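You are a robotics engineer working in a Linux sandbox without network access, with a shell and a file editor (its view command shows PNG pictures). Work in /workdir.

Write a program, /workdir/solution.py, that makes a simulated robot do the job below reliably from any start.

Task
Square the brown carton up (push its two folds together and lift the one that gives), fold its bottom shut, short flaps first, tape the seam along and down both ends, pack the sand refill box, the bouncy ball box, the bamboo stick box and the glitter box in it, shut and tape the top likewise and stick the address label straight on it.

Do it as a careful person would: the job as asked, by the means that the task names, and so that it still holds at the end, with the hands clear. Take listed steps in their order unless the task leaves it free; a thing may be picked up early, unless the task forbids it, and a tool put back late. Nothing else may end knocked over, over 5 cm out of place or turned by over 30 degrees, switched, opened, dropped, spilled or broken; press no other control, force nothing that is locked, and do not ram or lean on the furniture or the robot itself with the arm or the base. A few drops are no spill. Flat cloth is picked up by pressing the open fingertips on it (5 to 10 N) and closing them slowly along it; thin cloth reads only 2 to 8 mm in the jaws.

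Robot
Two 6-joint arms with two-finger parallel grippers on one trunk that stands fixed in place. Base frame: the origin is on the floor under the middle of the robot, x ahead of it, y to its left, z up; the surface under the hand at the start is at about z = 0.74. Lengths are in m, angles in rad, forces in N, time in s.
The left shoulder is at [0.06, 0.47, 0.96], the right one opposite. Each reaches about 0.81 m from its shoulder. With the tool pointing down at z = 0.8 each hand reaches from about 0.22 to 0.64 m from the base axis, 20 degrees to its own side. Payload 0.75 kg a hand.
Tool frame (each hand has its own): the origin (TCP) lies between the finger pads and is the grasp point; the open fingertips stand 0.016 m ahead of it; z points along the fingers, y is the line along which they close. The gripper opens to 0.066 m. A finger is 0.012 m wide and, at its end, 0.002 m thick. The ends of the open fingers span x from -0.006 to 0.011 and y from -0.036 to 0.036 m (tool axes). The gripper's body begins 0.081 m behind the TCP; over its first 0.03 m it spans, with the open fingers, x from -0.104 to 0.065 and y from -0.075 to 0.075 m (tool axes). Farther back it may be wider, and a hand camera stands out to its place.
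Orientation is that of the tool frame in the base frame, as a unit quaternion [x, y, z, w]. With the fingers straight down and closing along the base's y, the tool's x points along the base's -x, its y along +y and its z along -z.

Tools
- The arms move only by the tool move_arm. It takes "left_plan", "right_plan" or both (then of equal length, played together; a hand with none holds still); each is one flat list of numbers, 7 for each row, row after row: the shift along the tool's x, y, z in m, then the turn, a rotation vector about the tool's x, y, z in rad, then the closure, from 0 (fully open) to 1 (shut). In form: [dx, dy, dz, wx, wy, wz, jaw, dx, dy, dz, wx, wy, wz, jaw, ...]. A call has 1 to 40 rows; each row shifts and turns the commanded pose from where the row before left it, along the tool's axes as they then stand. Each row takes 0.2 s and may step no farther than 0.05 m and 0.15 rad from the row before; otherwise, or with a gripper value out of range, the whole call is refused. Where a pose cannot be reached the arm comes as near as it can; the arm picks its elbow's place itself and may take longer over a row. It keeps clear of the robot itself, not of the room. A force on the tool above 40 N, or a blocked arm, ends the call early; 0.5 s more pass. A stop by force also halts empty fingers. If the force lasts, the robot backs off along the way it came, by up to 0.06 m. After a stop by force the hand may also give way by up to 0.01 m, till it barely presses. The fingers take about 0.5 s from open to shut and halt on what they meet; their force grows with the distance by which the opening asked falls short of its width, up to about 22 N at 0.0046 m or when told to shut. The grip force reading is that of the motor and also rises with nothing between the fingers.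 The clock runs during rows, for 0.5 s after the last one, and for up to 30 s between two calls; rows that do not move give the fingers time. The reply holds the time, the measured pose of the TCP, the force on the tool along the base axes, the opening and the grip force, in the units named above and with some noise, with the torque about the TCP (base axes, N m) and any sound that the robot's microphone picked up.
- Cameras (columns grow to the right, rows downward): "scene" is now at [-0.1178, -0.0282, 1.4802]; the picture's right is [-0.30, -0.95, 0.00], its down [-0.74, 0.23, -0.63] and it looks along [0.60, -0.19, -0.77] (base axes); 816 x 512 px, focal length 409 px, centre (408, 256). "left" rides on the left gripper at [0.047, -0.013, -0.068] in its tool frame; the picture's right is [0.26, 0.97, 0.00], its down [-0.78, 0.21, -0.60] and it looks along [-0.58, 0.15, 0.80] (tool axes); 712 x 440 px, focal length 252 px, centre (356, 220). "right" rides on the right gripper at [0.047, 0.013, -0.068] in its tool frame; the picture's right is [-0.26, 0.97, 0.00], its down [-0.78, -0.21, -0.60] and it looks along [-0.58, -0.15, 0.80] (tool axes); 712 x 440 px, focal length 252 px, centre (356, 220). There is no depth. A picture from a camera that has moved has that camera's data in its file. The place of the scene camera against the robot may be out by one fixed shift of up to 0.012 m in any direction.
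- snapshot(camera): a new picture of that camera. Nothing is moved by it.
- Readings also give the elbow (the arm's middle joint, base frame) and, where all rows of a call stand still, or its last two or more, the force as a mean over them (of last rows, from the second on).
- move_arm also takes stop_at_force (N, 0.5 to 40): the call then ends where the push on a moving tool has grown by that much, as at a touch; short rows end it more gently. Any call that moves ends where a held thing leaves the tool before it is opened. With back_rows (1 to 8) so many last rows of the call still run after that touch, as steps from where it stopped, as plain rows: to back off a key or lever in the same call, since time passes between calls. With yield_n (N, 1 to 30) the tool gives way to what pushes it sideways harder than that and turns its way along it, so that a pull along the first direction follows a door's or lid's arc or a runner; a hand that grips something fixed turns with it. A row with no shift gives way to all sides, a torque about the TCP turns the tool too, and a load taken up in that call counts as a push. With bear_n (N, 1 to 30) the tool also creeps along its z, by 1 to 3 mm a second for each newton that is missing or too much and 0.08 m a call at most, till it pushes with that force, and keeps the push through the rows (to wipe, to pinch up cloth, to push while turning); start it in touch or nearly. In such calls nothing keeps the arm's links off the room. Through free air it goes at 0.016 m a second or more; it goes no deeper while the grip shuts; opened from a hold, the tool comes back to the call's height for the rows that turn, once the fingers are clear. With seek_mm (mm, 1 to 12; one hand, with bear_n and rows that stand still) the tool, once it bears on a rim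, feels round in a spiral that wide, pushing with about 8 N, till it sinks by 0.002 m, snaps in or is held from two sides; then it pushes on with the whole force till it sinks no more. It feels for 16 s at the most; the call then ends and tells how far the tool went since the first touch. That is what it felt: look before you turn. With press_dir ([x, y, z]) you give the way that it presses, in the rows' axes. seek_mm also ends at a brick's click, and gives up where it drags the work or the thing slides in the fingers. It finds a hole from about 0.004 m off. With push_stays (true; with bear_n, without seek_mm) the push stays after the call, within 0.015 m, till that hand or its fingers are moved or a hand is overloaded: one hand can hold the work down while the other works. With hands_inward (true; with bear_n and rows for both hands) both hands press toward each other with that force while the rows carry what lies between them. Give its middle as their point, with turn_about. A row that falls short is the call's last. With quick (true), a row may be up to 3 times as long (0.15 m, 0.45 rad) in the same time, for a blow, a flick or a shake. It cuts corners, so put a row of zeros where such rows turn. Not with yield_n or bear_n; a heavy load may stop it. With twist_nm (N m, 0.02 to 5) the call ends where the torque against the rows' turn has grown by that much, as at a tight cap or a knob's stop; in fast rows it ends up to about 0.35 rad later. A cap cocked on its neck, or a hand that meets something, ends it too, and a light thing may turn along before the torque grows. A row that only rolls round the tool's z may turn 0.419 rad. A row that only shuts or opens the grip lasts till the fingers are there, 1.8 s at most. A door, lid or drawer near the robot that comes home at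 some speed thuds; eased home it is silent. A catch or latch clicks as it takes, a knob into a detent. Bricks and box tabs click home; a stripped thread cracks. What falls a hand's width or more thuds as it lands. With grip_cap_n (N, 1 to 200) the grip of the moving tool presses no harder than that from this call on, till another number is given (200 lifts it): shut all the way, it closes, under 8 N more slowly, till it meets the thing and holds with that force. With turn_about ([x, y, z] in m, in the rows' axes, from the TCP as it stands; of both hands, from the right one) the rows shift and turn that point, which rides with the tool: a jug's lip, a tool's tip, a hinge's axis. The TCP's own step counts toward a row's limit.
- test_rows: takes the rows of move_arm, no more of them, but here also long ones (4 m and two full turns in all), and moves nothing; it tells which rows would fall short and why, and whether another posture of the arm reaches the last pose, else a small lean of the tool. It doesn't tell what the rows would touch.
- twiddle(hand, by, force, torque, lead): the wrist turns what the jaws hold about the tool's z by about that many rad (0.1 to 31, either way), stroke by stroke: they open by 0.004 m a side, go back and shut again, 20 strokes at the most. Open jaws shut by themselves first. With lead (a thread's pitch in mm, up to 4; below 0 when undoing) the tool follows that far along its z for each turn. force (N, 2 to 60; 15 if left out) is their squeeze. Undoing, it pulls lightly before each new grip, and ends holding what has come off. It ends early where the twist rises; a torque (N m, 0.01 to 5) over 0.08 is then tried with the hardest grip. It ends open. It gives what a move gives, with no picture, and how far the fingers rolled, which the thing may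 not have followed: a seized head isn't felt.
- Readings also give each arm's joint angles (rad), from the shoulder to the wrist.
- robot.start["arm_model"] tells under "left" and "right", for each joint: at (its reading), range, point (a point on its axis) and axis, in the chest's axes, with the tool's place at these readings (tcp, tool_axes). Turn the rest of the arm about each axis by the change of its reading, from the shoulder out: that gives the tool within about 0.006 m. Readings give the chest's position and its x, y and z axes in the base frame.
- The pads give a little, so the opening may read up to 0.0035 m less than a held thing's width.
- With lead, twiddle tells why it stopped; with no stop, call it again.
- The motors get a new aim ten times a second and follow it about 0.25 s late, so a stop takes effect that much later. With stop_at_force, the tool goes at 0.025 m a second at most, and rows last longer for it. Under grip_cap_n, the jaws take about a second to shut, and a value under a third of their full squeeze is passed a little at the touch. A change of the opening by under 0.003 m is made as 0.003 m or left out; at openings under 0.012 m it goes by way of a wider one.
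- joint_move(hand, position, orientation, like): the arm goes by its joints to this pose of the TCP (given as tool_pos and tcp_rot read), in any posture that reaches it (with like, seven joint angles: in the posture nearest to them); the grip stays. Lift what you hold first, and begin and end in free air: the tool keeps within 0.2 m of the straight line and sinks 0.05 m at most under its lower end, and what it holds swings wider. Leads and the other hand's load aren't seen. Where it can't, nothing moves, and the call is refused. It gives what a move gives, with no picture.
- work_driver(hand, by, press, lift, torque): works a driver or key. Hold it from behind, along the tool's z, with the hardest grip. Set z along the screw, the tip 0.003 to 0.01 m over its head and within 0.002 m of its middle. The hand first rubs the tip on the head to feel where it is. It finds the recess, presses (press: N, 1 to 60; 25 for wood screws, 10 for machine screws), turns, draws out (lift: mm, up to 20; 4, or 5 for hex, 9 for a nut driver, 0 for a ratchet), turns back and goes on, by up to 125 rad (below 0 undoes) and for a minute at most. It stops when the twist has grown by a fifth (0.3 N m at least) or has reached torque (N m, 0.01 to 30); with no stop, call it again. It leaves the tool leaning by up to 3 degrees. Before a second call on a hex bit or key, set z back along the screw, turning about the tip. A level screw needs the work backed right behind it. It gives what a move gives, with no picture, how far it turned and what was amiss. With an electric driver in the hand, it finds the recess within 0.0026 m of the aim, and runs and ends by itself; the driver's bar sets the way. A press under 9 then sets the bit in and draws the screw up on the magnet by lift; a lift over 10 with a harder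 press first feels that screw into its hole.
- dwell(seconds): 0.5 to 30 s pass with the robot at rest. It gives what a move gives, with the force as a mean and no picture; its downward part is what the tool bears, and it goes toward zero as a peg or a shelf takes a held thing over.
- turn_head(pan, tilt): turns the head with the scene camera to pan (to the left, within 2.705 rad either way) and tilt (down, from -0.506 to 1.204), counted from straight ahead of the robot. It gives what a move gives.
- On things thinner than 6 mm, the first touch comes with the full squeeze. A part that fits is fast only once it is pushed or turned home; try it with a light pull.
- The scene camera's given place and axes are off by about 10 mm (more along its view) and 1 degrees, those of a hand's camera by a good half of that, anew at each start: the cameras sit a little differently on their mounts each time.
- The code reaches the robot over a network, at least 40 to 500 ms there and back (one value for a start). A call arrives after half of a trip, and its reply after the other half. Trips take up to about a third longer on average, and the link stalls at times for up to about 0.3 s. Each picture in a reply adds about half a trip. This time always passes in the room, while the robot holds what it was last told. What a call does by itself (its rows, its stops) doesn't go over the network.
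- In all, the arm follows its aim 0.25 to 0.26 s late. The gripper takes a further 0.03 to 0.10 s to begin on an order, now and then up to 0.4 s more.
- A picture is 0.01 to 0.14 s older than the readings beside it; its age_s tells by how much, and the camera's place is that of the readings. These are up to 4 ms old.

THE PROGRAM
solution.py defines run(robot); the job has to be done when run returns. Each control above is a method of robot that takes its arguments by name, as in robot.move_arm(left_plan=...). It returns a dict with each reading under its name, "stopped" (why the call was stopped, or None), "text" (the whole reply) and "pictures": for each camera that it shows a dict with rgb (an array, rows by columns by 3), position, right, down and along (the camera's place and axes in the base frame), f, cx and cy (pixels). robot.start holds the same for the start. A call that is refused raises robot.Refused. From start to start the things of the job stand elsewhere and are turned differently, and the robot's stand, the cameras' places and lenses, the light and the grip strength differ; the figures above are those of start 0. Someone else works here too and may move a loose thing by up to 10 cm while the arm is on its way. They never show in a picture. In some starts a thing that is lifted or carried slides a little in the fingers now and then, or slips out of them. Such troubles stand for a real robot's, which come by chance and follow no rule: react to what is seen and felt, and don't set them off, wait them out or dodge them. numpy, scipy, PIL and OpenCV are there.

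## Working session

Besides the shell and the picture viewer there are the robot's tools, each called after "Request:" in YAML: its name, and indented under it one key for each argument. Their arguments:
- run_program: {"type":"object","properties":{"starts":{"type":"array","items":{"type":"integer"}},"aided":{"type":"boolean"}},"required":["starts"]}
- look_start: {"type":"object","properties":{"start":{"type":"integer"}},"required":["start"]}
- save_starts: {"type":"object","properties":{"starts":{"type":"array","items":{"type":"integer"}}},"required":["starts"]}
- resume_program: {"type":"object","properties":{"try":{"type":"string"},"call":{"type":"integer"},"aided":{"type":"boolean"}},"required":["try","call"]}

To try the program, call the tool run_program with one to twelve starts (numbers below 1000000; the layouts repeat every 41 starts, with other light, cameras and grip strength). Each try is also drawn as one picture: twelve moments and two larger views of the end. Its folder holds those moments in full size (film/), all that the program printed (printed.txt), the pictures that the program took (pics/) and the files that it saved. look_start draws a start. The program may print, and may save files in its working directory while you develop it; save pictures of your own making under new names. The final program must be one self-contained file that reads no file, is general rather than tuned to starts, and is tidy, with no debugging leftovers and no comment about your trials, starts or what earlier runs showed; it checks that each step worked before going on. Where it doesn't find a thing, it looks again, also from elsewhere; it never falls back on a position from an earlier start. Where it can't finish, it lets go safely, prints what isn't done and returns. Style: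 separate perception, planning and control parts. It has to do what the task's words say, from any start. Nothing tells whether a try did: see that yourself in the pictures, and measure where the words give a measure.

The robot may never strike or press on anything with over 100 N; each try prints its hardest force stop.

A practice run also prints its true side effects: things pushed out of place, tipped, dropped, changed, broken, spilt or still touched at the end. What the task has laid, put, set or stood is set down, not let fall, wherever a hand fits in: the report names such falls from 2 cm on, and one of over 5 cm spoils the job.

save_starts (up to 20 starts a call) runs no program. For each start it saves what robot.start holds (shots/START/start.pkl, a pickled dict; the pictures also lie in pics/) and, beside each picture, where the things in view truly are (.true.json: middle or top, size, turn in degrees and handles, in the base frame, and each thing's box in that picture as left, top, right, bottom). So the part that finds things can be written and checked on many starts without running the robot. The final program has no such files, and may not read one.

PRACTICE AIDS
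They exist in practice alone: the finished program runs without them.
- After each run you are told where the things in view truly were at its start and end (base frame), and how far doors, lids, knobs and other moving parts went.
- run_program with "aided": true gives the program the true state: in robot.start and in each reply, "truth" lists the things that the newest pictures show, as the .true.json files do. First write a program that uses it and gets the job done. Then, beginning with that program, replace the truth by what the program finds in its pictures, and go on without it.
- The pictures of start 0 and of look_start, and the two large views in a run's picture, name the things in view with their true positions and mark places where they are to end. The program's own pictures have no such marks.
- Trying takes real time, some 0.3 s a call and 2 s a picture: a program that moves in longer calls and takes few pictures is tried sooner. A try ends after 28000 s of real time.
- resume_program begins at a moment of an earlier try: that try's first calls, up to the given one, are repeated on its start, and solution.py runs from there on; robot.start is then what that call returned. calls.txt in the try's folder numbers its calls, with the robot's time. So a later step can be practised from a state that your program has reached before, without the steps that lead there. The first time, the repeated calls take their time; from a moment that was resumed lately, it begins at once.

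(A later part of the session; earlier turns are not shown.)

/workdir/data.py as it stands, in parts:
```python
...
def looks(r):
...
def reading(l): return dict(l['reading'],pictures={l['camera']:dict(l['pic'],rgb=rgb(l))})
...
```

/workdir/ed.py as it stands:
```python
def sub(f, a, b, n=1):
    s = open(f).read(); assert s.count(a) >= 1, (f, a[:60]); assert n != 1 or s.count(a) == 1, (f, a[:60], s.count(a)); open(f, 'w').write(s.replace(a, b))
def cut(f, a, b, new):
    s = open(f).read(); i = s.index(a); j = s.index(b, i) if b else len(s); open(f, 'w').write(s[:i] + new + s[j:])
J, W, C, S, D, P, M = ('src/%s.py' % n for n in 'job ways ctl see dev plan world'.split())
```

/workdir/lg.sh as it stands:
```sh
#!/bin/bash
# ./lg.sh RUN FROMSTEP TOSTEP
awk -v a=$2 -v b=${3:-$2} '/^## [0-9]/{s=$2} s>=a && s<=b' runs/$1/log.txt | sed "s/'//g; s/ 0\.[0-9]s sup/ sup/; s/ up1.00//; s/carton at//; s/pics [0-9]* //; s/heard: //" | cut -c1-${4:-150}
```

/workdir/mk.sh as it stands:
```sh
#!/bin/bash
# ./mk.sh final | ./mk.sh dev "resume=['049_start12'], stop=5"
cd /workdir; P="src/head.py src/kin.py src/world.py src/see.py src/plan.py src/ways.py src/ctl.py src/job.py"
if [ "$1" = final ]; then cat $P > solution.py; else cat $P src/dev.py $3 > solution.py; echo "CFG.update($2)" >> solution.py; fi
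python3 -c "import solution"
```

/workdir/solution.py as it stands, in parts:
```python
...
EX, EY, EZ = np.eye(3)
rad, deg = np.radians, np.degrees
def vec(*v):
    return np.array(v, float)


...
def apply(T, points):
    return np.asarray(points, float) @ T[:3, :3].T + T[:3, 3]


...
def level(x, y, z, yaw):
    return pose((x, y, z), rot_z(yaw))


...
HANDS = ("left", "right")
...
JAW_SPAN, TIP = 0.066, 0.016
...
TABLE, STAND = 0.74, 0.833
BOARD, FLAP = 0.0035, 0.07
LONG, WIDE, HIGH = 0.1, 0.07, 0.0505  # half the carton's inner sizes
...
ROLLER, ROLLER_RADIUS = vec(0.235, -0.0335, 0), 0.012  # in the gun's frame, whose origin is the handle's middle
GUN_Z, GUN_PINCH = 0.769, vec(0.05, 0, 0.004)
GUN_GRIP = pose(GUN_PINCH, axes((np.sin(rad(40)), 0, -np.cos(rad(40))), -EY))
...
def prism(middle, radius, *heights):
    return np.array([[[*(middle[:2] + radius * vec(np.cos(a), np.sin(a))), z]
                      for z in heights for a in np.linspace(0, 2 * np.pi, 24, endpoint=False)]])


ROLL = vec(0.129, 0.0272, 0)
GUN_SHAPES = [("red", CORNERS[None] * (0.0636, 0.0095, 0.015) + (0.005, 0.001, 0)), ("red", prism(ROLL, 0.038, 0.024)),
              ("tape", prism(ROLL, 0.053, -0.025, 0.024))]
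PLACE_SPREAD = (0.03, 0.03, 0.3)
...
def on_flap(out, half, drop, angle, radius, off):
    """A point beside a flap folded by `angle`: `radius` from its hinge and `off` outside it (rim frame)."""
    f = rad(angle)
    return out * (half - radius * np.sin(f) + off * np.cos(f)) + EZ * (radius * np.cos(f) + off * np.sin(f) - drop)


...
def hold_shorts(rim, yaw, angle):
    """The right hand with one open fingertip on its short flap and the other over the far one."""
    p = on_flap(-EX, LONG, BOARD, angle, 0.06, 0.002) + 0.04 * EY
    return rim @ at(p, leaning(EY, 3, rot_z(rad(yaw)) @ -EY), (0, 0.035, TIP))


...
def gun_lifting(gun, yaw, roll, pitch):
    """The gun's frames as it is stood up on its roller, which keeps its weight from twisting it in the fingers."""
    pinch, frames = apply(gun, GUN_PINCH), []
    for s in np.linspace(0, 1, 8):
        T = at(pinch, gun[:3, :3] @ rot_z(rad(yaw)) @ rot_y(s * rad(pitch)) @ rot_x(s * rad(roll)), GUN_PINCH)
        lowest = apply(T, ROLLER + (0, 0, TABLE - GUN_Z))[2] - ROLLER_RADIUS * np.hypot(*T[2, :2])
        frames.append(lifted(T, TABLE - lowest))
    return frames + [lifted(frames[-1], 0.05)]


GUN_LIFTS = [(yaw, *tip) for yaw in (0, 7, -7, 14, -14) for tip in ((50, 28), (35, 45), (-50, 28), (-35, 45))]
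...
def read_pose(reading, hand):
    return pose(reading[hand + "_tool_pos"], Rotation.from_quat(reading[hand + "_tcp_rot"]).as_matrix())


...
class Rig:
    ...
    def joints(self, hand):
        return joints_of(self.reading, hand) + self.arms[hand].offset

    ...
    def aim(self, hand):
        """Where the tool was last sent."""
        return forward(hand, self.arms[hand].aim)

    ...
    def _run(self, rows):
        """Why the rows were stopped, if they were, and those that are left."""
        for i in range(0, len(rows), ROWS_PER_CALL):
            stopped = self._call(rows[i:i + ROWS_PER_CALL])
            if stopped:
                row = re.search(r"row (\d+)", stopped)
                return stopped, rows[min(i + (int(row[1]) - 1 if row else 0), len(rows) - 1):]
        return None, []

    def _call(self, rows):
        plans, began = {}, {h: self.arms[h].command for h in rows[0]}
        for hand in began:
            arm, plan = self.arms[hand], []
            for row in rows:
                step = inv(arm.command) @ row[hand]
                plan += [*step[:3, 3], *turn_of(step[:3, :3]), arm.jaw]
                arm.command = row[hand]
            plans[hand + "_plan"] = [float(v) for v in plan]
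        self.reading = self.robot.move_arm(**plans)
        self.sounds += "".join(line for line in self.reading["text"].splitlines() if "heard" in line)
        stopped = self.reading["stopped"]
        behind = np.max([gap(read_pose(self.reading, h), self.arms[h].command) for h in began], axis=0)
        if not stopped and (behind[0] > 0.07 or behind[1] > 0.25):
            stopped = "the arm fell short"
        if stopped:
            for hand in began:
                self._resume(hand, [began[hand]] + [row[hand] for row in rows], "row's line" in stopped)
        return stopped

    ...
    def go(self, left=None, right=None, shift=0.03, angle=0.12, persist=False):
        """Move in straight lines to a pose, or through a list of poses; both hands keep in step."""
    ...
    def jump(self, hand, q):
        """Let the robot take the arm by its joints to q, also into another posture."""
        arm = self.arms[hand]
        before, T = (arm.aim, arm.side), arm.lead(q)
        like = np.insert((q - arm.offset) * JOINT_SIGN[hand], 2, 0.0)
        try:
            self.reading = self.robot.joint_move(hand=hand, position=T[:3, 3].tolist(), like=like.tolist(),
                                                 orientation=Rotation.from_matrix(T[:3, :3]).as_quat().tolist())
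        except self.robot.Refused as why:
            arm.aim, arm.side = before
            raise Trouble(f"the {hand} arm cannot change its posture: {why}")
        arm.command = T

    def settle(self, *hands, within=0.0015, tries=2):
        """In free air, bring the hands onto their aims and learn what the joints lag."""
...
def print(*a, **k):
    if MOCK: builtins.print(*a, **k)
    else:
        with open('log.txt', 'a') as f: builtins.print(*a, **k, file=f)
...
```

```bash
cd /workdir; ./lg.sh 064_start2 3 6 200 | head -70
```

```text
## 3 stand the carton up: t230 call 146 real 0
t240 slr sup0.81 [387 -79 814] yaw90 up0.00 th92 fl[-0 0 -0 0] err [8 4 -0]0.2 th-0 [0 -0 0 0] 
t253 slr sup0.86 [370 -112 861] yaw132 th89 fl[-0 0 -0 0] err [7 4 -1]0.7 th-0 [1 3 3 0] 
## 4 fold the bottoms short flaps: t253 call 163 real 46
t260 slr sup0.90 [370 -112 862] yaw132 th89 fl[-0 0 -0 0] err [7 4 -1]0.5 th-0 [2 3 0 0] 
t275 slr sup0.94 [371 -112 861] yaw133 th88 fl[73 0 74 0] err [7 3 -1]0.6 th-0 [-1 1 -1 -0] 
## 5 fold the bottoms long flaps: t275 call 176 real 95
  t282.3 l[335 58 969]e[-0 1 -4]F[3 -12 -4]o66 r[354 -164 1002]e[-0 -1 1]F[1 -1 3]o66 at[371 -112 861] yaw133 th88 fl[73 0 74 0]
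t282 slr sup0.86 [371 -112 861] yaw133 th88 fl[73 0 74 0] err [8 3 -1]0.9 th-0 [-0 -1 0 -1] 
   t284.6 STOP stopped in row 3 (right hand): the force on the tool passed its limit at 42 N (the readings are from after the
  t284.6 l[372 18 933]e[-0 -0 -0]F[7 -11 -5]o66 r[361 -159 985]e[0 0 0]F[-2 -2 3]o66 at[368 -111 861] yaw133 th90 fl[73 7 74 0]
  t287.1 l[386 -15 928]e[-3 -0 22]F[-6 9 5]o66 r[361 -159 985]e[0 0 1]F[-1 -2 1]o66 at[369 -111 861] yaw133 th90 fl[76 6 74 0]
   t289.1 STOP stopped in row 6 (right hand): the force on the tool passed its limit at 41 N (the readings are from after the
  t289.1 l[386 -15 928]e[-2 -1 21]F[1 -2 1]o66 r[365 -156 985]e[0 -0 -0]F[-2 -2 2]o66 at[369 -111 861] yaw133 th90 fl[76 10 74 0]
  t290.9 l[382 -12 975]e[-5 2 23]F[-1 -0 -6]o66 r[365 -156 985]e[0 -0 0]F[4 2 6]o66 at[370 -110 861] yaw133 th90 fl[74 10 74 0]
  t292.4 l[384 -11 977]e[-3 3 24]F[-1 -2 -0]o2 r[365 -156 985]e[1 -0 0]F[3 3 3]o66 at[368 -112 862] yaw133 th90 fl[73 -0 74 -1]
  t295.3 l[364 -30 982]e[-4 2 38]F[-4 13 9]o8 r[365 -156 985]e[0 -0 -0]F[2 2 3]o66 at[363 -118 865] yaw133 th90 fl[73 -0 74 10]
  t296.2 l[364 -30 982]e[-4 2 38]F[-4 12 7]o8 r[347 -155 1004]e[2 -1 0]F[-8 -8 -4]o66 at[363 -118 865] yaw133 th90 fl[73 -0 74 10]
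  t298.8 l[355 -42 973]e[-3 -1 47]F[-2 10 14]o17 r[323 -192 977]e[5 3 17]F[0 1 23]o0 at[352 -130 859] yaw133 th90 fl[73 7 74 11]
   t301.3 STOP stopped in row 9 (right hand): the force on the tool passed its limit at 40 N (the readings are from after the
  t301.3 l[379 -24 963]e[20 16 37]F[3 -5 -4]o0 r[358 -159 981]e[1 -0 -0]F[6 7 4]o0 at[386 -98 861] yaw135 th90 fl[73 4 74 -0][0 0 0 7]
  t306.3 l[384 -13 988]e[20 22 51]F[3 -14 -6]o0 r[357 -160 981]e[-0 -1 -0]F[4 5 4]o0 at[386 -98 861] yaw135 th90 fl[73 4 74 -0]
  t307.7 l[385 -12 988]e[21 23 50]F[3 -13 -5]o30 r[357 -160 981]e[-1 -1 -0]F[6 5 4]o0 at[386 -98 861] yaw135 th90 fl[73 4 74 -0]
  t309.0 l[334 12 998]e[21 19 45]F[5 -12 -4]o30 r[357 -161 981]e[-1 -1 -0]F[4 6 3]o0 at[386 -98 861] yaw135 th90 fl[73 4 74 -0]
  t311.2 l[333 13 998]e[20 19 45]F[4 -10 -5]o30 r[342 -176 983]e[0 -4 -3]F[9 7 -1]o0 at[388 -96 861] yaw135 th90 fl[73 1 74 -0]
t311 slr sup0.48 [388 -96 861] yaw135 th90 fl[73 1 74 -0] err [7 3 -1]0.6 th-1 [10 41 9 48] BAD
!! TROUBLE t311 fold the bottoms long flaps the long flaps do not stay down []
  t313.2 l[333 13 998]e[20 20 45]F[3 -10 -5]o30 r[341 -177 983]e[-0 -5 -3]F[8 7 -1]o0 at[388 -96 861] yaw135 th90 fl[73 1 74 -0]
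  t315.0 l[296 32 1026]e[16 20 43]F[3 -11 -5]o30 r[341 -177 983]e[-1 -5 -3]F[7 6 -0]o0 at[388 -96 861] yaw135 th90 fl[73 1 74 -0]
  t316.4 l[296 33 1026]e[16 21 43]F[2 -10 -4]o30 r[341 -178 982]e[-1 -6 -3]F[8 4 -1]o30 at[388 -96 861] yaw135 th90 fl[73 1 74 -0]
  t317.9 l[295 33 1026]e[16 21 43]F[2 -10 -5]o30 r[339 -201 1035]e[-0 -5 -3]F[1 2 -8]o30 at[388 -96 861] yaw135 th90 fl[73 1 74 -0]
  t323.2 l[366 697 1228]e[-40 54 -12]F[10 2 5]o30 r[364 -378 1045]e[-2 -9 -2]F[9 1 3]o30 at[388 -96 861] yaw135 th90 fl[73 1 74 -0]
t323 s sup0.94 [388 -96 861] yaw135 th90 fl[73 1 74 -0] err [7 4 -1]0.7 th-0 [-2 2 -0 -1] 
  t328.3 l[360 97 1016]e[12 25 41]F[1 -0 4]o66 r[373 -153 1001]e[-1 -5 -0]F[-8 -10 -4]o66 at[388 -96 861] yaw135 th90 fl[73 1 74 -0]
t328 slr sup0.82 [388 -96 861] yaw135 th90 fl[73 1 74 -0] err [7 3 -1]1.0 th0 [0 -1 0 -1] 
   t330.6 STOP stopped in row 3 (right hand): the force on the tool passed its limit at 42 N (the readings are from after the
  t330.6 l[399 62 987]e[0 0 -0]F[8 -10 -3]o66 r[380 -149 985]e[0 0 -0]F[-5 -5 -2]o66 at[388 -96 861] yaw135 th90 fl[73 6 74 -0]
  t334.2 l[399 2 925]e[-3 0 19]F[-6 10 6]o66 r[381 -149 986]e[1 0 0]F[-3 -4 -2]o66 at[391 -93 861] yaw135 th90 fl[79 3 74 -0][0 0 0 7]
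   t336.1 STOP stopped in row 7 (right hand): the force on the tool passed its limit at 44 N (the readings are from after the
  t336.1 l[399 1 924]e[-3 -1 18]F[0 -1 0]o66 r[385 -144 986]e[0 0 -0]F[-3 -3 2]o66 at[391 -95 861] yaw135 th89 fl[80 9 74 -0][0 0 0 8]
  t337.9 l[394 4 974]e[-6 1 21]F[1 -1 -5]o66 r[385 -144 986]e[-0 0 0]F[-3 -2 -0]o66 at[392 -93 861] yaw135 th89 fl[74 7 74 -0][0 0 0 9]
  t339.4 l[400 7 976]e[-0 4 24]F[1 -2 -0]o2 r[385 -145 986]e[0 -1 1]F[-2 -2 1]o66 at[391 -96 862] yaw135 th89 fl[73 7 74 -0][0 0 0 5]
  t342.4 l[378 -14 979]e[-4 2 35]F[-4 13 8]o8 r[385 -145 986]e[0 -1 1]F[-1 -2 0]o66 at[381 -106 864] yaw135 th90 fl[73 0 74 10][0 0 0 5]
  t343.3 l[379 -14 979]e[-3 1 35]F[-3 12 8]o8 r[365 -139 1003]e[0 -0 -1]F[-9 -10 -4]o66 at[381 -107 864] yaw135 th90 fl[73 0 74 10][0 0 0 5]
  t345.9 l[370 -26 973]e[-3 -1 47]F[-4 14 16]o18 r[345 -177 980]e[6 3 20]F[7 4 26]o0 at[371 -118 859] yaw135 th90 fl[73 6 75 11][0 0 0 5]
  t350.0 l[369 -27 973]e[-3 -2 46]F[-3 11 15]o18 r[394 -124 918]e[2 1 5]F[3 -1 12]o0 at[372 -118 859] yaw135 th90 fl[74 2 76 12][0 19 0 0]
  t354.9 l[370 -26 976]e[-7 -5 39]F[3 -16 3]o10 r[393 -124 917]e[2 1 5]F[2 -0 12]o0 at[373 -117 860] yaw135 th90 fl[74 1 76 12][0 18 0 0]
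  t356.3 l[373 -19 970]e[-4 1 34]F[1 -6 1]o30 r[393 -124 917]e[2 1 5]F[1 -2 12]o0 at[372 -118 860] yaw135 th90 fl[73 3 76 1][0 18 0 0]
  t357.7 l[323 8 970]e[-3 2 18]F[4 -12 -5]o30 r[393 -124 917]e[1 2 5]F[1 -1 10]o0 at[371 -117 860] yaw135 th90 fl[72 2 76 1][0 18 0 0]
  t359.6 l[323 9 970]e[-3 3 18]F[3 -12 -5]o30 r[362 -158 984]e[2 -0 -2]F[10 7 -1]o0 at[379 -116 861] yaw131 th90 fl[72 -1 74 1][-0 9 0 0]
t360 slr sup0.40 [379 -116 861] yaw131 th90 fl[72 -1 74 1][-0 9 0 0] err [13 9 -1]-3.1 th4 [10 49 7 60] BAD
!! TROUBLE t360 fold the bottoms long flaps the long flaps do not stay down []
  t361.7 l[322 9 971]e[-3 3 18]F[4 -10 -5]o30 r[362 -158 984]e[1 -1 -2]F[8 6 -1]o0 at[379 -116 861] yaw131 th90 fl[72 -1 74 1][-0 9 0 0]
  t363.2 l[287 28 999]e[-4 4 17]F[2 -12 -4]o30 r[362 -158 984]e[1 -1 -2]F[8 6 -2]o0 at[379 -116 861] yaw131 th90 fl[72 -1 74 1][0 9 0 0]
  t364.6 l[286 28 999]e[-5 4 17]F[3 -10 -4]o30 r[362 -160 983]e[1 -2 -2]F[6 4 -3]o30 at[379 -116 861] yaw131 th90 fl[72 -1 74 1][0 9 0 0]
  t366.2 l[286 28 999]e[-5 5 17]F[2 -10 -5]o30 r[359 -181 1036]e[1 -0 -2]F[-0 2 -7]o30 at[379 -116 861] yaw131 th90 fl[72 -1 74 1][-0 9 0 0]
  t370.9 l[399 654 1241]e[-7 10 -1]F[9 -1 4]o30 r[361 -369 1044]e[1 -3 -2]F[8 1 3]o30 at[379 -116 861] yaw131 th90 fl[72 -1 74 1][0 9 0 0]
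t371 s sup0.89 [379 -116 861] yaw131 th90 fl[72 -1 74 1][-0 9 0 0] err [7 4 -1]0.6 th-1 [-2 1 -0 -1] 
  t376.5 l[344 59 992]e[-5 5 18]F[0 -0 4]o66 r[362 -167 1001]e[2 -0 -0]F[-6 -9 -4]o66 at[379 -116 861] yaw131 th90 fl[72 -1 74 1][-0 9 0 0]
t376 slr sup0.87 [379 -116 861] yaw131 th90 fl[72 -1 74 1][-0 9 0 0] err [8 3 -1]1.0 th-0 [-0 -1 1 -0] 
  t378.5 l[385 11 964]e[-7 4 20]F[-6 9 2]o66 r[367 -170 950]e[3 -0 -0]F[1 2 4]o66 at[373 -121 865] yaw131 th90 fl[72 -2 74 1][0 9 0 0]
  t379.6 l[391 10 955]e[-1 3 11]F[-7 9 2]o66 r[366 -170 949]e[1 -1 -2]F[10 10 1]o66 at[372 -122 865] yaw131 th90 fl[72 -2 74 1][-0 9 0 0]
  t380.6 l[390 9 956]e[-1 3 12]F[-5 9 2]o66 r[364 -169 950]e[-0 0 -1]F[0 0 -7]o66 at[372 -122 865] yaw131 th90 fl[72 -2 74 1][-0 9 0 0]
  t382.9 l[398 -19 922]e[-2 -0 16]F[-7 9 6]o66 r[364 -169 951]e[-0 1 1]F[2 2 -5]o66 at[374 -137 861] yaw124 th87 fl[79 -2 74 1][-0 0 0 6]
  t385.3 l[399 -20 921]e[-2 -1 15]F[-4 5 4]o66 r[354 -156 903]e[1 -0 9]F[0 2 13]o64 at[356 -154 861] yaw111 th87 fl[89 -5 85 -0][0 9 0 6]
  t387.0 l[396 -15 964]e[-2 3 12]F[0 0 -5]o66 r[354 -156 902]e[1 -0 8]F[2 1 13]o64 at[356 -154 861] yaw111 th87 fl[90 -5 86 -0][0 9 0 6]
  t388.5 l[396 -17 967]e[-1 2 15]F[2 -3 -5]o0 r[354 -156 902]e[1 0 8]F[0 0 12]o64 at[356 -154 861] yaw111 th87 fl[90 -5 86 -0][0 9 0 6]
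  t391.5 l[378 -31 955]e[-1 3 12]F[-5 11 3]o0 r[353 -156 901]e[1 -0 7]F[-0 1 10]o64 at[356 -154 861] yaw111 th87 fl[91 -5 86 -0][0 9 0 6]
  t393.1 l[377 -32 956]e[-2 2 12]F[-3 10 3]o0 r[354 -158 1004]e[2 -2 0]F[1 -0 -6]o66 at[351 -158 861] yaw110 th87 fl[73 -2 74 -0][-0 0 0 5]
  t395.6 l[368 -42 938]e[-1 2 13]F[-3 12 4]o0 r[321 -199 960]e[-1 -1 1]F[1 1 6]o0 at[346 -159 864] yaw110 th87 fl[73 -2 74 -0][-0 0 0 5]
```

```bash
cd /workdir && ls runs/064_start2; grep -i "stop" runs/064_start2/calls.txt | cut -c1-700 | head -3; grep -rh "STOP" runs/*/log.txt | sed 's/t[0-9.]* //; s/[0-9]\+/N/g' | sort | uniq -c | sort -rn | head; grep -rhi "stopped in" runs/0[0-4]*/printed.txt | sed 's/[0-9]\+/N/g' | cut -c1-600 | sort | uniq -c | sort -rn | head -8
```

```text
calls.txt
film
film.png
log.txt
looks.pkl
pics
printed.txt
solution.py
states.pkl
     17    STOP stopped in row N (right hand): the force on the tool passed its limit at N N (the readings are from after the
      8    STOP stopped in row N (right hand): the held thing left the tool; the commanded pose is now the measured one
      5    STOP stopped in row N (right hand): the force on the tool passed its limit at N N (the readings are from after th
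      1    STOP stopped in row N (left hand): the held thing left the tool; the commanded pose is now the measured one
      1    STOP stopped in row N (left hand): the arm was blocked; the commanded pose is now the measured one
      2 tN.N l [N N N] e[N N N] F[N -N N] opN r [ N -N N] e[N N N] F[-N -N N] opN stopped in row N (left hand): the force on the tool passed its limit at N N (the readings are from after the  stops so far:N, the hardest at N N
      2 tN.N l [N N N] e[N N N] F[ N -N N] opN r [ N -N N] e[N N N] F[ N -N N] opN stopped in row N (left hand): the force on the tool passed its limit at N N (the readings are from after the  stops so far:N, the hardest at N N
      1 tN.N r [ N.N -N.N  N.N] e [  N -N  N] F [N N N] op N.N stopped in row N (right hand): the force on the tool passed its limit at N N (the readings are from after the stop); the commanded pose is now the measured one 
      1 tN.N r [ N.N -N.N  N.N ] e [ N  N N] F [ N  N -N] op N.N stopped in row N (right hand): the force on the tool changed by as much as was asked; the commanded pose now lies on the row's line, as far along as the tool got 
      1 tN.N r [ N -N N] e[N N N] F[N N N] opN stopped in row N (right hand): the force on the tool passed its limit at N N (the readings are from after the stops so far:N, the hardest at N N
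      1 tN.N r [ N -N N] e[N N N] F[-N N N] opN stopped in row N (right hand): the force on the tool passed its limit at N N (the readings are from after th stops so far:N, the hardest at N N
      1 tN.N l [N.N N.N N.N] e [ N -N N] F [ N -N  N] op N.N stopped in row N (left hand): the force on the tool changed by as much as was asked; the commanded pose now lies on the row's line, as far along as the tool got 
      1 tN.N l [N N N] e[N N N] F[N -N N] opN r [ N -N N] e[ N N -N] F[N N N] opN stopped in row N (left hand): the force on the tool passed its limit at N N (the readings are from after the  stops so far:N, the hardest at N N
```

```bash
cd /workdir && python3 - <<'EOF'
from ed import *
cut(C, "        if stopped:\n            for hand in began:", "    def go(", '''        if stopped:
            self._recover(began)
        return stopped

    def _recover(self, moved):
        """A stop leaves the commands of both arms unknown: send the moved hands to where they are, and the other to its aim."""
        aims = {hand: self.joints(hand) if hand in moved else self.arms[hand].aim for hand in HANDS}
        for hand, arm in self.arms.items():
            arm.command, arm.aim, arm.side = read_pose(self.reading, hand), self.joints(hand), np.zeros(6)
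            with suppress(Trouble):
                self.jump(hand, aims[hand])

''')
sub(C, "        plans, began = {}, {h: self.arms[h].command for h in rows[0]}\n        for hand in began:", "        plans, moved = {}, list(rows[0])\n        for hand in moved:")
sub(C, "for h in began], axis=0)", "for h in moved], axis=0)")
sub(C, "self._recover(began)", "self._recover(moved)")
sub(C, "        arm.command = T\n\n    def settle", "        arm.command = read_pose(self.reading, hand) if self.reading[\"stopped\"] else T\n\n    def settle")
sub(W, "on_flap(-EX, LONG, BOARD, angle, 0.06, 0.002) + 0.04 * EY", "on_flap(-EX, LONG, BOARD, angle, 0.06, 0.002) + (0.036 - 0.035 * np.sin(rad(yaw))) * EY")
# gun lift
sub(W, """        lowest = apply(T, ROLLER + (0, 0, TABLE - GUN_Z))[2] - ROLLER_RADIUS * np.hypot(*T[2, :2])
""", """        lowest = min(apply(T, middle + (0, 0, TABLE - GUN_Z))[2] - radius * np.hypot(*T[2, :2])
                     for middle, radius in ((ROLLER, ROLLER_RADIUS), (ROLL, ROLL_RADIUS)))
""")
sub(S, "ROLL = vec(0.129, 0.0272, 0)\n", "")
sub(S, "prism(ROLL, 0.053, -0.025", "prism(ROLL, ROLL_RADIUS, -0.025")
sub(M, "GUN_Z, GUN_PINCH =", "ROLL, ROLL_RADIUS = vec(0.129, 0.0272, 0), 0.053\nGUN_Z, GUN_PINCH =")
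EOF
./mk.sh final; cat > s3.py <<'EOF'
from solution import *
from builtins import print
rim = np.eye(4)
for yaw in (-25, -14, 0, 14, 25):
    T = hold_shorts(rim, yaw, 104); print(yaw, np.round(1000 * apply(T, np.array([[0, 0.035, TIP], [0, -0.035, TIP]]))).tolist())
G = level(0.35, -0.5, GUN_Z, 0)
for kind in GUN_LIFTS[:4]:
    print(kind, [int(1000 * (apply(T, GUN_PINCH)[2] - GUN_Z)) for T in gun_lifting(G, *kind)], [(int(1000 * (apply(T, ROLLER + (0, 0, -0.029))[2] - TABLE)), int(1000 * (apply(T, ROLL + (0, 0, -0.029))[2] - 0.053 * np.hypot(*T[2, :2]) - TABLE))) for T in gun_lifting(G, *kind)[1:8:2]])
EOF
python3 s3.py; for n in 3 4; do ./lg.sh 061_start$n 6 6 130 | grep -i "gun\|TROUBLE"; done; ./lg.sh 061_start3 6 6 130 | sed -n 4,32p
```

```text
-25 [[-41.0, 51.0, -16.0], [22.0, 21.0, -15.0]]
-14 [[-41.0, 44.0, -16.0], [27.0, 28.0, -15.0]]
0 [[-41.0, 36.0, -16.0], [29.0, 36.0, -16.0]]
14 [[-41.0, 28.0, -16.0], [27.0, 44.0, -17.0]]
25 [[-41.0, 21.0, -16.0], [22.0, 51.0, -18.0]]
(0, 50, 28) [4, 22, 39, 56, 71, 85, 98, 109, 159] [(1, 9), (4, 26), (7, 43), (9, 57)]
(0, 35, 45) [4, 28, 52, 75, 95, 114, 130, 144, 194] [(1, 11), (4, 32), (7, 51), (9, 66)]
(0, -50, 28) [4, 20, 35, 49, 61, 72, 81, 88, 138] [(7, 0), (21, 0), (31, 0), (34, 0)]
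(0, -35, 45) [4, 23, 41, 58, 75, 90, 104, 117, 167] [(1, 0), (4, 3), (7, 8), (9, 16)]
t507 sr sup0.85 gun moved [0 -3 0]1.0 err [4 -1 0]0.5
t528 gun in hand: tilt 25.9 at [49 0 3] o22 f29 true tilt 26.0 (world 83) roller off [-1 4 2]
!! TROUBLE t541 tape the bottom the tape does not stick [up_first_wall:2367]
t557 sr sup0.78 gun moved [2 10 0]-13.1 err [4 -0 0]0.4
t590 sr sup0.82 gun moved [1 -1 0]0.2 err [5 -1 0]0.6
t609 gun in hand: tilt 25.9 at [52 0 3] o22 f29 true tilt 25.7 (world 82) roller off [-2 4 2]
t536 sr sup0.74 gun moved [0 -3 0]0.8 err [-4 -1 0]-0.1
t555 gun in hand: tilt 28.9 at [50 0 5] o22 f22 true tilt 29.2 (world 84) roller off [-5 6 -4]
t507 sr sup0.85 gun moved [0 -3 0]1.0 err [4 -1 0]0.5
t528 sl sup0.83 [366 -119 861] yaw133 th90 fl[85 38 85 38] err [3 0 -1]0.1 th-1 [-2 -0 -3 -1] 
t528 gun in hand: tilt 25.9 at [49 0 3] o22 f29 true tilt 26.0 (world 83) roller off [-1 4 2]
t535 roll [-130 -47] [-55 0 0] at [-131 0 -47] trim [1 -0 7] sh0 False
t537 roll [-116 -47] [-55 5 0] at [-110 2 -45] trim [1 -1 6] sh0 False
t538 roll [-116 -47] [-55 8 0] at [-107 2 -41] trim [1 -3 2] sh0 False
t539 roll [-116 -47] [-55 10 0] at [-100 2 -41] trim [1 -4 -1] sh0 False
t540 roll [-116 -47] [-55 12 0] at [-94 3 -43] trim [1 -6 -4] sh0 False
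t541 roll [-116 -47] [-55 15 0] at [-89 2 -44] trim [1 -7 -5] sh0 False
!! TROUBLE t541 tape the bottom the tape does not stick [up_first_wall:2367]
t557 sr sup0.78 gun moved [2 10 0]-13.1 err [4 -0 0]0.4
t568 s sup0.93 [376 -83 861] yaw123 th90 fl[83 38 87 36] err [4 0 -0]-0.4 th-0 [-3 7 -5 13] 
t573 slr sup0.89 [376 -83 861] yaw123 th90 fl[87 50 87 50] err [3 -0 -1]0.2 th0 [-5 1 -6 -0] 
t584 slr sup0.82 [365 -119 861] yaw133 th90 fl[87 50 87 50] err [3 -0 -1]0.5 th1 [-2 2 -7 -0] 
t590 sr sup0.82 gun moved [1 -1 0]0.2 err [5 -1 0]0.6
t609 sl sup0.91 [365 -119 861] yaw133 th90 fl[87 50 87 50] err [3 -0 -1]0.1 th-0 [-2 1 -9 -1] 
t609 gun in hand: tilt 25.9 at [52 0 3] o22 f29 true tilt 25.7 (world 82) roller off [-2 4 2]
t617 roll [-130 -47] [-55 0 0] at [-131 1 -48] trim [0 -1 8] sh0 False
   t618.0 rip
t618 roll [-116 -47] [-55 5 0] at [-110 4 -45] trim [0 -3 6] sh0 True
t620 roll [-116 -24] [-55 6 0] at [-109 3 -26] trim [0 -5 8] sh0 False
t621 roll [-116 -4] [-52 6 0] at [-108 1 -2] trim [0 -6 6] sh0 False
t624 roll [-100 19] [-10 0 0] at [-101 -1 16] trim [1 -5 8] sh6 False
t625 roll [-88 19] [-3 0 0] at [-88 -1 17] trim [1 -5 9] sh6 False
   t627.6 snap, rip
t628 roll [-50 14] [2 0 -6] at [-52 4 11] trim [2 -7 9] sh6 True
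   t637.7 rip
   t639.8 rip
t640 roll [0 14] [8 0 -6] at [-7 1 11] trim [6 -7 9] sh6 True
```

```bash
cd /workdir && ./lg.sh 061_start3 6 6 110 | sed -n 33,50p; echo; ./lg.sh 061_start4 6 6 110 | sed -n 5,40p; cat data.py | head -30
```

```text
   t642.0 rip, rip
t642 roll [50 14] [15 0 -6] at [48 -3 11] trim [7 -6 9] sh6 True
   t643.9 rip
t644 roll [93 14] [24 0 -6] at [98 -0 10] trim [4 -6 9] sh6 True
t647 roll [128 -8] [62 0 0] at [127 -3 -7] trim [4 -4 8] sh6 False
   t648.2 rip
t648 roll [116 -8] [62 -8 0] at [106 1 -3] trim [4 -5 5] sh6 True
   t649.8 rip
t650 roll [116 -28] [62 -8 0] at [105 -1 -22] trim [4 -4 2] sh6 True
   t651.3 rip
t651 roll [116 -47] [62 -8 0] at [105 -1 -45] trim [4 -3 1] sh6 True
   t655.6 snap
t656 roll [170 80] [30 0 0] at [171 -0 70] trim [4 -3 7] sh6 False
t657 sl sup0.93 [365 -117 861] yaw133 th90 fl[90 90 90 90] err [4 -0 -1]0.3 th-0 [-0 -3 -8 -2] 

t555 sl sup0.86 [372 -116 861] yaw133 th90 fl[86 40 86 37] err [-2 -1 -1]-0.0 th-1 [-8 -1 -3 -1] 
t555 gun in hand: tilt 28.9 at [50 0 5] o22 f22 true tilt 29.2 (world 84) roller off [-5 6 -4]
t563 roll [-130 -47] [-55 0 0] at [-128 3 -48] trim [-1 -2 7] sh0 False
t564 roll [-116 -47] [-55 5 0] at [-110 3 -44] trim [-1 -4 6] sh0 False
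   t565.3 rip
t565 roll [-116 -47] [-55 8 0] at [-105 3 -42] trim [-1 -5 2] sh0 True
t567 roll [-116 -24] [-55 9 0] at [-102 4 -26] trim [-1 -8 3] sh0 False
t569 roll [-116 -4] [-52 9 0] at [-101 1 -3] trim [-1 -8 2] sh0 False
t571 roll [-100 19] [-10 0 0] at [-99 -3 10] trim [-2 -6 8] sh12 False
t573 roll [-88 19] [-3 0 0] at [-88 1 15] trim [-2 -7 10] sh12 False
   t575.0 snap, rip, rip
t575 roll [-50 14] [2 0 -6] at [-54 3 14] trim [1 -9 10] sh12 True
   t587.7 rip
t588 roll [0 14] [8 0 -6] at [-8 1 13] trim [6 -9 10] sh12 True
   t589.9 rip, rip
t590 roll [50 14] [15 0 -6] at [44 1 13] trim [9 -10 10] sh12 True
   t591.9 rip
t592 roll [93 14] [24 0 -6] at [92 -1 12] trim [9 -9 10] sh12 True
   t594.6 rip
t595 roll [128 -8] [62 0 0] at [132 -3 -7] trim [7 -7 10] sh12 True
   t596.2 rip
t596 roll [116 -8] [62 -8 0] at [107 3 -7] trim [7 -9 9] sh12 True
   t597.8 rip
t598 roll [116 -28] [62 -8 0] at [106 0 -24] trim [7 -9 6] sh12 True
t600 roll [116 -47] [62 -8 0] at [105 0 -46] trim [7 -9 5] sh12 False
   t603.8 snap
t604 roll [170 80] [30 0 0] at [174 0 72] trim [5 -9 10] sh12 False
t605 sl sup0.86 [361 -104 861] yaw133 th90 fl[90 90 90 90] err [-3 -0 -1]0.2 th-0 [-0 -3 0 -2] 
import pickle,glob,os,numpy as np,cv2,solution
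def looks(r):
    L=[]; f=open(f'runs/{r}/looks.pkl','rb')
    while True:
        try: L.append(pickle.load(f))
        except EOFError: break
    files=[p for p in sorted(glob.glob(f'runs/{r}/pics/*.png')) if not os.path.basename(p).startswith('000')]
    files=files[len(files)-len(L):]
    for l,p in zip(L,files): l['file']=p; assert l['camera'] in p,(l['camera'],p)
    S=solution; last={h:S.aside(np.array([0,0,0,0,1.,0])) for h in S.HANDS}
    for i,l in enumerate(L):
        if 'left_joint angles' in l['reading']: continue
        q=dict(last)
        for m in L[max(0,i-2):i+3]:
            h=m['camera']
            if h!='scene' and (m is l or (abs(m['n']-l['n'])<=2 and 'carton' in m['tag'] and 'carton' in l['tag'])):
                p=m['pic']; T=S.pose(p['position'],S.axes(p['along'],p['down']))@S.inv(CAM[h]); P=S.postures(h,T,-0.1)
                if P: q[h]=min(P,key=lambda a:abs(a[3])+abs(a[5])+9*(a[4]<0)*(m['step']==0))
        for h in S.HANDS: l['reading'][h+'_joint angles']=np.insert(q[h]*S.JOINT_SIGN[h],2,0); l['reading'][h+'_opening']=0.066
    return L
CAM={h:solution.pose([0.047,-s*0.013,-0.068],solution.axes([-0.58,s*0.15,0.8],[-0.78,s*0.21,-0.6])) for h,s in (('left',1),('right',-1))}
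def rgb(l): return cv2.imread(l['file'])[...,::-1].copy()
import json
def reading(l): return dict(l['reading'],pictures={l['camera']:dict(l['pic'],rgb=rgb(l))})
def view(l,cal=np.zeros(30),loads=None): return solution.View(l['camera'],reading(l),cal,loads or dict(left=None,right=None))
def truth(r,L=None):
    n=int(r.split('start')[1]); T={}
    if os.path.exists(f'shots/{n}'): T={t['name']:t for c in ('scene','left','right') for t in json.load(open(f'shots/{n}/pics/000_{c}.true.json'))['things']}
    for l in L or []:
        for t in l['reading'].get('truth') or []: T[t['name']]=t
```

```bash
cd /workdir && for d in $(grep -l "roll \[" runs/0[3-5]*/log.txt | tail -7); do echo "$d: $(grep "roll \[\|heard\|gun in hand" $d | sed 's/t[0-9.]* //; s/heard: //; s/ trim.*//; s/roll //; s/^ *//' | head -16 | tr '\n' ';' | cut -c1-520)"; done
```

```text
runs/051_start12/log.txt: gun in hand [-1 1 -0] [-1 -1 0];[-125 -47] [-55 0 0] at [-133 1 -59] y-1 sh0 F [22 -2 -8] False;[-116 -47] [-55 6 0] at [-113 4 -56] y-3 sh0 F [17 -2 -5] False;[-116 -24] [-55 6 0] at [-113 3 -32] y-5 sh0 F [-0 -1 -12] False;[-116 -2] [-55 6 0] at [-113 2 -11] y-6 sh0 F [0 -1 -12] False;[-90 24] [-5 0 0] at [-94 -6 17] y-2 sh1 F [16 6 1] False;rip;[-90 14] [0 0 -6] at [-97 -4 12] y0 sh1 F [11 2 14] True;rip;[-60 14] [2 0 -6] at [-67 4 12] y-2 sh1 F [11 5 9] True;rip, rip;[20 14] [10 0 -6] at [10 -1 13] y-2 sh1 F [-
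runs/055_start12/log.txt: gun in hand [2 -0 2] [2 -1 3];[-125 -47] [-55 0 0] at [-125 5 -54] y-3 sh0 F [20 -1 -12] False;rip;[-116 -47] [-55 6 0] at [-113 4 -52] y-6 sh0 F [10 -4 -4] True;snap, rip;[-116 -24] [-55 6 0] at [-111 4 -30] y-8 sh0 F [-0 -4 -12] True;[-116 -2] [-55 6 0] at [-111 2 -7] y-10 sh0 F [-0 -2 -11] False;[-90 24] [-5 0 0] at [-95 -5 16] y-7 sh2 F [15 4 0] False;rip;[-90 14] [0 0 -6] at [-106 12 -9] y-14 sh2 F [4 -4 0] True;rip;[-60 14] [2 0 -6] at [-79 10 -14] y-15 sh2 F [17 4 -2] True;rip;[20 14] [10 0 -6] at [-6 9 -11]
```

```bash
cd /workdir && ./mk.sh final && cat > p1.py <<'EOF'
import sys, data, cv2, numpy as np
class Refused(Exception): pass
ims = []
for r in sys.argv[2:]:
    L = data.looks(r); st = int(sys.argv[1])
    for cam in ('right', 'left', 'scene'):
        l = [l for l in L if l['step'] == st and l['camera'] == cam][0]
        im = cv2.imread(l['file'])
        ims.append(cv2.resize(im[100:380, 200:650] if cam == 'scene' else im, (530, 330)))
cv2.imwrite('/tmp/a.png', np.vstack([np.hstack(ims[i:i + 3]) for i in range(0, len(ims), 3)]))
EOF
python3 p1.py 8 061_start3 061_start4
```

```text
(no output)
```

View /tmp/a.png

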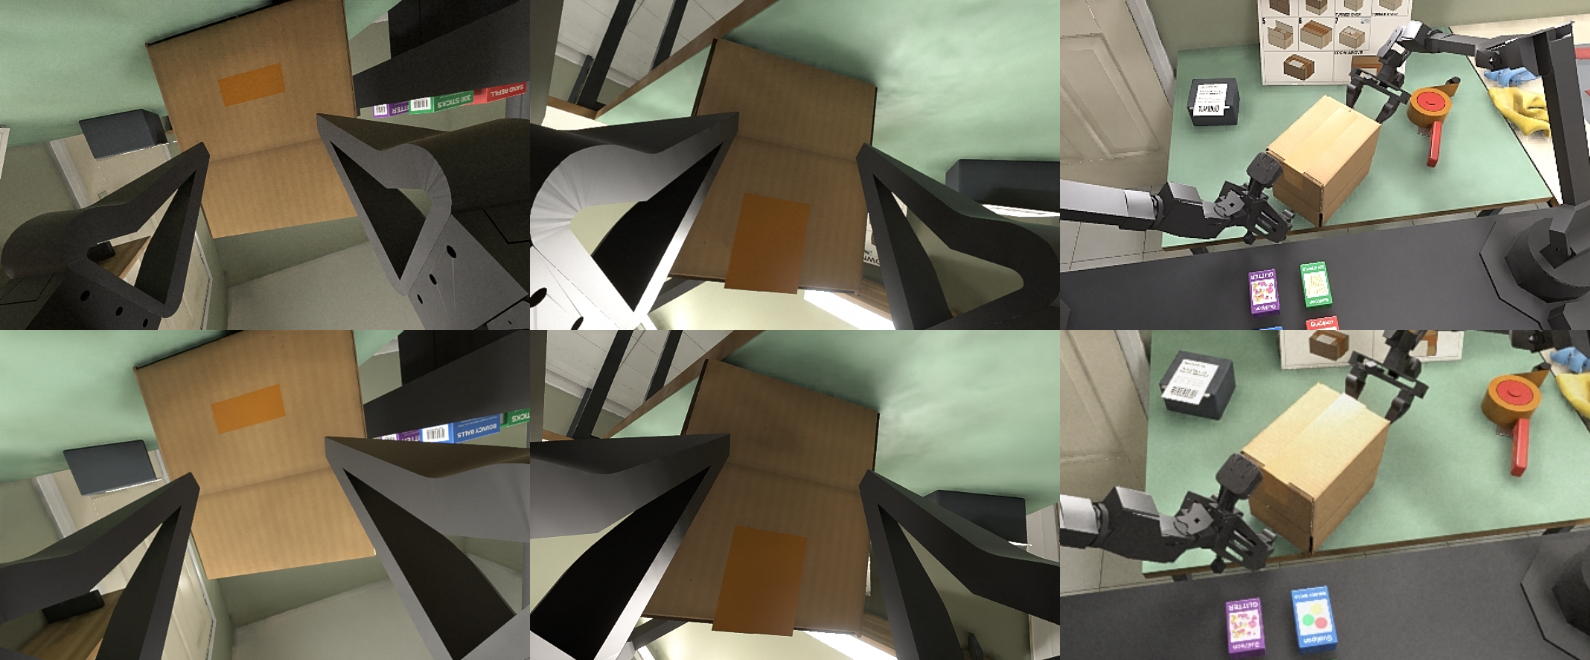

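```bash
cd /workdir && for d in $(grep -l "rip" runs/0[2-5]*/printed.txt runs/0[2-5]*/log.txt 2>/dev/null | sort); do echo "$d $(grep -c rip $d) $(grep -c snap $d)"; done | tr '\n' ';'; echo; f=$(grep -l "rip" runs/0[2-4]*/printed.txt runs/0[2-4]*/log.txt | sort | tail -1); echo $f; grep -n -B3 -A26 -m1 "rip" $f | cut -c1-150; grep -n -A32 "class Taping\|def tape" $(dirname $f)/solution.py | grep -i "roll\|TAPE_KEYS\|pitch\|gun_at" | cut -c1-190 | head -12
```

```text
runs/036_start12/log.txt 2 0;runs/038_start12/log.txt 1 0;runs/039_start12/log.txt 9 0;runs/041_start12/log.txt 4 2;runs/042_start12/log.txt 10 1;runs/043_start12/log.txt 6 1;runs/045_start12/log.txt 3 1;runs/051_start12/log.txt 7 1;runs/055_start12/log.txt 5 2;
runs/045_start12/log.txt
2-t377 [ 0.128 -0.008 62.     0.     0.   ] at [131.  -4.  -8.] F [-1.  6.  1.] dq [  5.  11. -24.  -1.  16.   6.] [-1.  1.  0.] [-1.  3.  5.] [  0.  
3-t379 [ 0.114 -0.008 62.     0.     0.   ] at [117.  -2. -12.] F [-5. 28. -5.] dq [  4.  18. -26.  -2.  17.   9.] [0. 1. 1.] [0. 3. 6.] [  0.  73. -5
4-t380 [ 0.114 -0.008 62.    -4.     0.   ] at [112.   1. -10.] F [-6. 28. -5.] dq [ 10.  15. -20.   3.  10.  22.] [1. 1. 1.] [1. 3. 5.] [  0.  73. -5
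5:   t381.4 heard: rip
6-t381 [ 0.114 -0.008 62.    -9.     0.   ] at [107.   4.  -7.] F [-6. 19. -2.] dq [ 23.  12. -16.   2.   7.  45.] [ 1. -1.  0.] [0. 6. 5.] [  0.  73.
7-   t383.0 heard: rip
8-t383 [ 0.114 -0.026 62.    -9.     0.   ] at [105.   1. -19.] F [-5.  7.  0.] dq [ 19.   4. -24.   5.   7.  28.] [ 1. -2.  1.] [0. 6. 5.] [  0.  73.
9-   t384.5 heard: rip
10-t384 [ 0.114 -0.045 62.    -9.     0.   ] at [105.   0. -40.] F [-5.  7. -0.] dq [ 16.   8. -27.   9.   9.  27.] [ 1. -1.  1.] [-0.  6.  5.] [  0. 
11-t386 [ 0.114 -0.045 52.    -4.     0.   ] at [104.  -1. -42.] F [-3. 22. -6.] dq [  7.  13. -19.  -1.  24.  14.] [ 2. -1.  2.] [1. 7. 4.] [  0.  73
12-t387 [ 0.114 -0.045 44.    -4.     0.   ] at [103.  -3. -42.] F [-2. 21. -4.] dq [  5.   9. -11.  -4.  16.  21.] [ 2. -1.  2.] [1. 7. 4.] [  0.  73
13-t388 [ 0.114 -0.045 36.    -4.     0.   ] at [106.   0. -44.] F [-2. 20. -3.] dq [ 13.   9. -10.  -0.  16.  27.] [ 1. -1.  1.] [0. 7. 5.] [  0.  73
14-t390 [ 0.114 -0.045 28.    -4.     0.   ] at [109.   2. -43.] F [-3. 19. -2.] dq [21.  4. -9. -2. 23. 39.] [ 0. -1.  1.] [-0.  6.  4.] [  0.  73. -
15-t391 [ 0.114 -0.045 20.    -4.     0.   ] at [113.  -2. -40.] F [-3. 19.  0.] dq [ 27.  -0. -16.  -3.  23.  43.] [ 1. -0.  2.] [-0.  6.  4.] [  0. 
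16-t393 [ 0.16  0.   30.    0.    0.  ] at [163.  -0.  -1.] F [  2. -19. -10.] dq [11.  7. -6. -6. 18. 16.] [0. 0. 1.] [-0.  6.  4.] [  0.  73. -50.] 
17-   t394.7 heard: snap
18-t395 [ 0.16  0.06 30.    0.    0.  ] at [164.   3.  62.] F [  1. -22. -13.] dq [ 13.   2. -12.  -7.  26.  15.] [0. 1. 1.] [0. 6. 4.] [  0.  73. -50
```

```bash
cd /workdir && for r in 036 038 039 041 042 043; do echo "== $r"; grep -v "^##" runs/${r}_start12/log.txt | grep -n "heard\|^t[0-9]* *\[\|roll\|gun " | sed 's/ dq.*//; s/heard: //; s/^[0-9]*://; s/  */ /g; s/\. / /g' | head -17 | cut -c1-80 | tr '\n' ';' | cut -c1-1000; echo; done
```

```text
== 036
0.0218 gun centre err [ 0 -0 -2.] handle [-0 -0 1.] roller [ 613 -489 837.];gun centre err [-1 2 -1.] handle [-0 2 4.] roller [ 475 -174 863.];t342 [] Lb90 Fb90 Bb90 Rb90 [([0.326, -0.126, 0.861], -44.0)]; roller [-121 7 -45.] F [ -8 -14 -4.] Fl [-2 1 14.] [-0 2 -0.] [0 2 4.];t343 [] Lb90 Bb90 Fb90 Rb90 [([0.326, -0.126, 0.861], -44.0)]; roller [-115 6 -44.] F [ -9 -14 -3.] Fl [-1 1 15.] [-1 2 -1.] [1 2 5.];t345 [] Lb90 Bb90 Fb90 Rb90 [([0.326, -0.126, 0.861], -44.0)]; roller [-115 8 -22.] F [ -2 -1 -13.] Fl [-2 1 16.] [-0 2 -1.] [0 2 4.];t346 [] Lb90 Bb90 Fb90 Rb90 [([0.326, -0.126, 0.861], -44.0)]; roller [-115 10 -3.] F [ -3 -1 -11.] Fl [-0 0 13.] [ 0 2 -1.] [1 2 4.];t350 [] Lb90 Bb90 Fb90 Rb90 [([0.326, -0.126, 0.861], -44.0)]; roller [-80 5 14.] F [ -4 -13 3.] Fl [ 0 -0 14.] [-1 1 -0.] [0 2 5.];t353 [] Lb90 Bb90 Fb90 Rb90 [([0.326, -0.126, 0.861], -44.0)]; roller [-50 4 14.] F [ -2 -12 0.] Fl [-0 1 14.] [-0 1 -1.] [-0 2 4.];t356 [] Lb90 Bb90 Fb90 Rb90 [([0.326, -0.126, 0.861], -44

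== 038
t344 roller [-117 -2 -60.] axis [0 0.] F [ -7 -14 -3.] [-0 1 -1.] [-0 2 5.] [0.3;t345 roller [-116 -2 -60.] axis [0 0.] F [ -6 -14 -3.] [-0 1 -1.] [1 2 4.] [0.32;t346 roller [-114 0 -60.] axis [-0 0.] F [ -8 -15 -2.] [ 0 2 -1.] [0 1 5.] [0.32;t348 roller [-112 1 -48.] axis [-1 1.] F [ -2 -1 -13.] [-1 2 -1.] [1 1 5.] [0.32;t349 roller [-112 1 -33.] axis [0 1.] F [ -3 -1 -13.] [-1 2 -1.] [0 1 5.] [0.326;t350 roller [-112 2 -18.] axis [-0 1.] F [ -4 -1 -13.] [-0 2 -1.] [0 1 5.] [0.32;t352 roller [-112 2 -8.] axis [-0 1.] F [ -4 -1 -12.] [ 0 2 -1.] [0 1 5.] [0.326; t353.6 rip;t354 roller [-102 1 1.] axis [-0 0.] F [ -9 -14 0.] [-1 4 -1.] [ 1 -1 5.] [0.325;t356 roller [-83 3 4.] axis [-0 0.] F [-10 -12 -2.] [-1 5 -1.] [ 2 -5 5.] [0.32,;t358 roller [-67 3 5.] axis [-1 0.] F [-12 11 -9.] [-2 7 1.] [ 2 -8 3.] [0.316, ;t359 roller [-54 2 6.] axis [-1 1.] F [-15 10 -8.] [-3 9 0.] [ 3 -10 2.] [0.313,;t361 roller [-11 3 4.] axis [1 0.] F [-2 9 -7.] [4 2 3.] [6 1 6.] [0.25, -0.046,;t372 roller [-10

== 039
 t351.3 rip;t351 roller [-79.7 -0.5 13.8] axis [ 0.8 -0.9] F [-2 -4 9.] [0 1 0.] [-0 2 4.] [;t353 roller [-79.3 -0.9 13.8] axis [ 0.9 -0.9] F [-1 -4 8.] [ 0 1 -1.] [-0 3 4.];t361 roller [-78.9 -1.4 13.7] axis [ 1 -1.1] F [-1 -3 7.] [-0 1 -0.] [-0 2 4.] [; t362.6 rip;t363 roller [-66.6 -0.2 13.5] axis [ 0.6 -0.8] F [ -4 -13 5.] [ 0 1 -1.] [-0 2 4; t364.5 rip;t364 roller [-50.4 -1.8 13.6] axis [ 0.8 -1 ] F [ -2 -12 5.] [-0 1 -1.] [-1 2 4.;t366 roller [-36.7 -4.3 13.6] axis [ 0.9 -1.7] F [ -1 -11 10.] [-0 1 -0.] [-1 3 ; t368.2 rip;t368 roller [-22.5 -3.1 13.6] axis [ 0.7 -1.3] F [-3 10 -3.] [-0 1 0.] [-0 2 4.]; t370.1 rip;t370 roller [-8.4 -4.5 14 ] axis [ 0.6 -1.5] F [-3 8 -0.] [0 1 1.] [-0 3 4.] [0.; t371.9 rip;t372 roller [ 6.8 -3.2 14 ] axis [ 0.6 -1.4] F [-4 8 -0.] [0 1 1.]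 [-1 2 5.] [0.; t373.8 rip;t374 roller [20.4 -2.8 14 ] axis [ 0.8 -1.4] F [-6 10 -2.] [-0 1 0.] [-0 3 4.] [;

== 041
 t352.6 rip; t353.9 rip; t356.2 rip; t361.5 snap; t376.5 rip; t383.6 snap;

== 042
t343 [-0.15, -0.03, -55, 0, 0] at [-148 5 -31.] F [12 12 -4.];t345 [-0.116, -0.04, -55, 0, 0] at [-115 3 -42.] F [-13 -12 -9.]; t346.4 rip;t346 [-0.116, -0.04, -55, 4, 0] at [-113 6 -40.] F [-11 -9 -6.];t347 [-0.116, -0.04, -55, 6.5, 0] at [-111 8 -38.] F [-7 -1 -4.]; t348.9 rip;t349 [-0.116, -0.022, -55, 6.5, 0] at [-110 10 -23.] F [ -3 1 -12.]; t350.4 rip;t350 [-0.116, -0.003, -55, 6.5, 0] at [-110 10 -4.] F [ -3 1 -12.];t354 [-0.098, 0.014, -5, 0, 0] at [-97 5 14.] F [ -6 -15 1.]; t355.2 rip;t355 [-0.098, 0.014, -5, 0, -6] at [-106 11 7.] F [-3 0 4.]; t357.4 rip, rip;t357 [-0.06, 0.014, 0, 0, -6] at [-86 11 11.] F [ -8 -12 6.];t372 [0.02, 0.014, 10, 0, -6] at [-8 10 9.] F [-10 13 -6.]; t374.4 rip, rip;t374 [0.098, 0.014, 25, 0, -6] at [96 4 14.] F [-10 11 -3.];

== 043
t343 [ -0.15 -0.03 -55 0 0 ] at [-148 5 -31.] Y-1;t345 [ -0.125 -0.04 -55 0 0 ] at [-124 0 -41.] Y-4; t346.8 rip;t347 [ -0.116 -0.04 -55 5 0 ] at [-112 4 -40.] Y-4;t348 [ -0.116 -0.022 -55 5 0 ] at [-112 2 -25.] Y-7; t349.9 rip;t350 [ -0.116 -0.002 -55 5 0 ] at [-112 1 -5.] Y-8;t353 [-0.088 0.024 -5 0 0 ] at [-87 -3 22.] Y-9; t355.1 rip;t355 [-0.088 0.014 0 0 -6 ] at [-89 -3 13.] Y-7; t356.9 rip;t357 [-0.06 0.014 2 0 -6 ] at [-62 4 13.] Y-5; t371.2 rip, rip;t371 [ 0.02 0.014 10 0 -6 ] at [17 1 13.] Y-7; t373.9 rip, rip;t374 [ 0.095 0.014 22 0 -6 ] at [93 -2 14.] Y-8;t378 [ 0.13 -0.008 74 0 0 ] at [133 -5 -14.] Y-6;
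```

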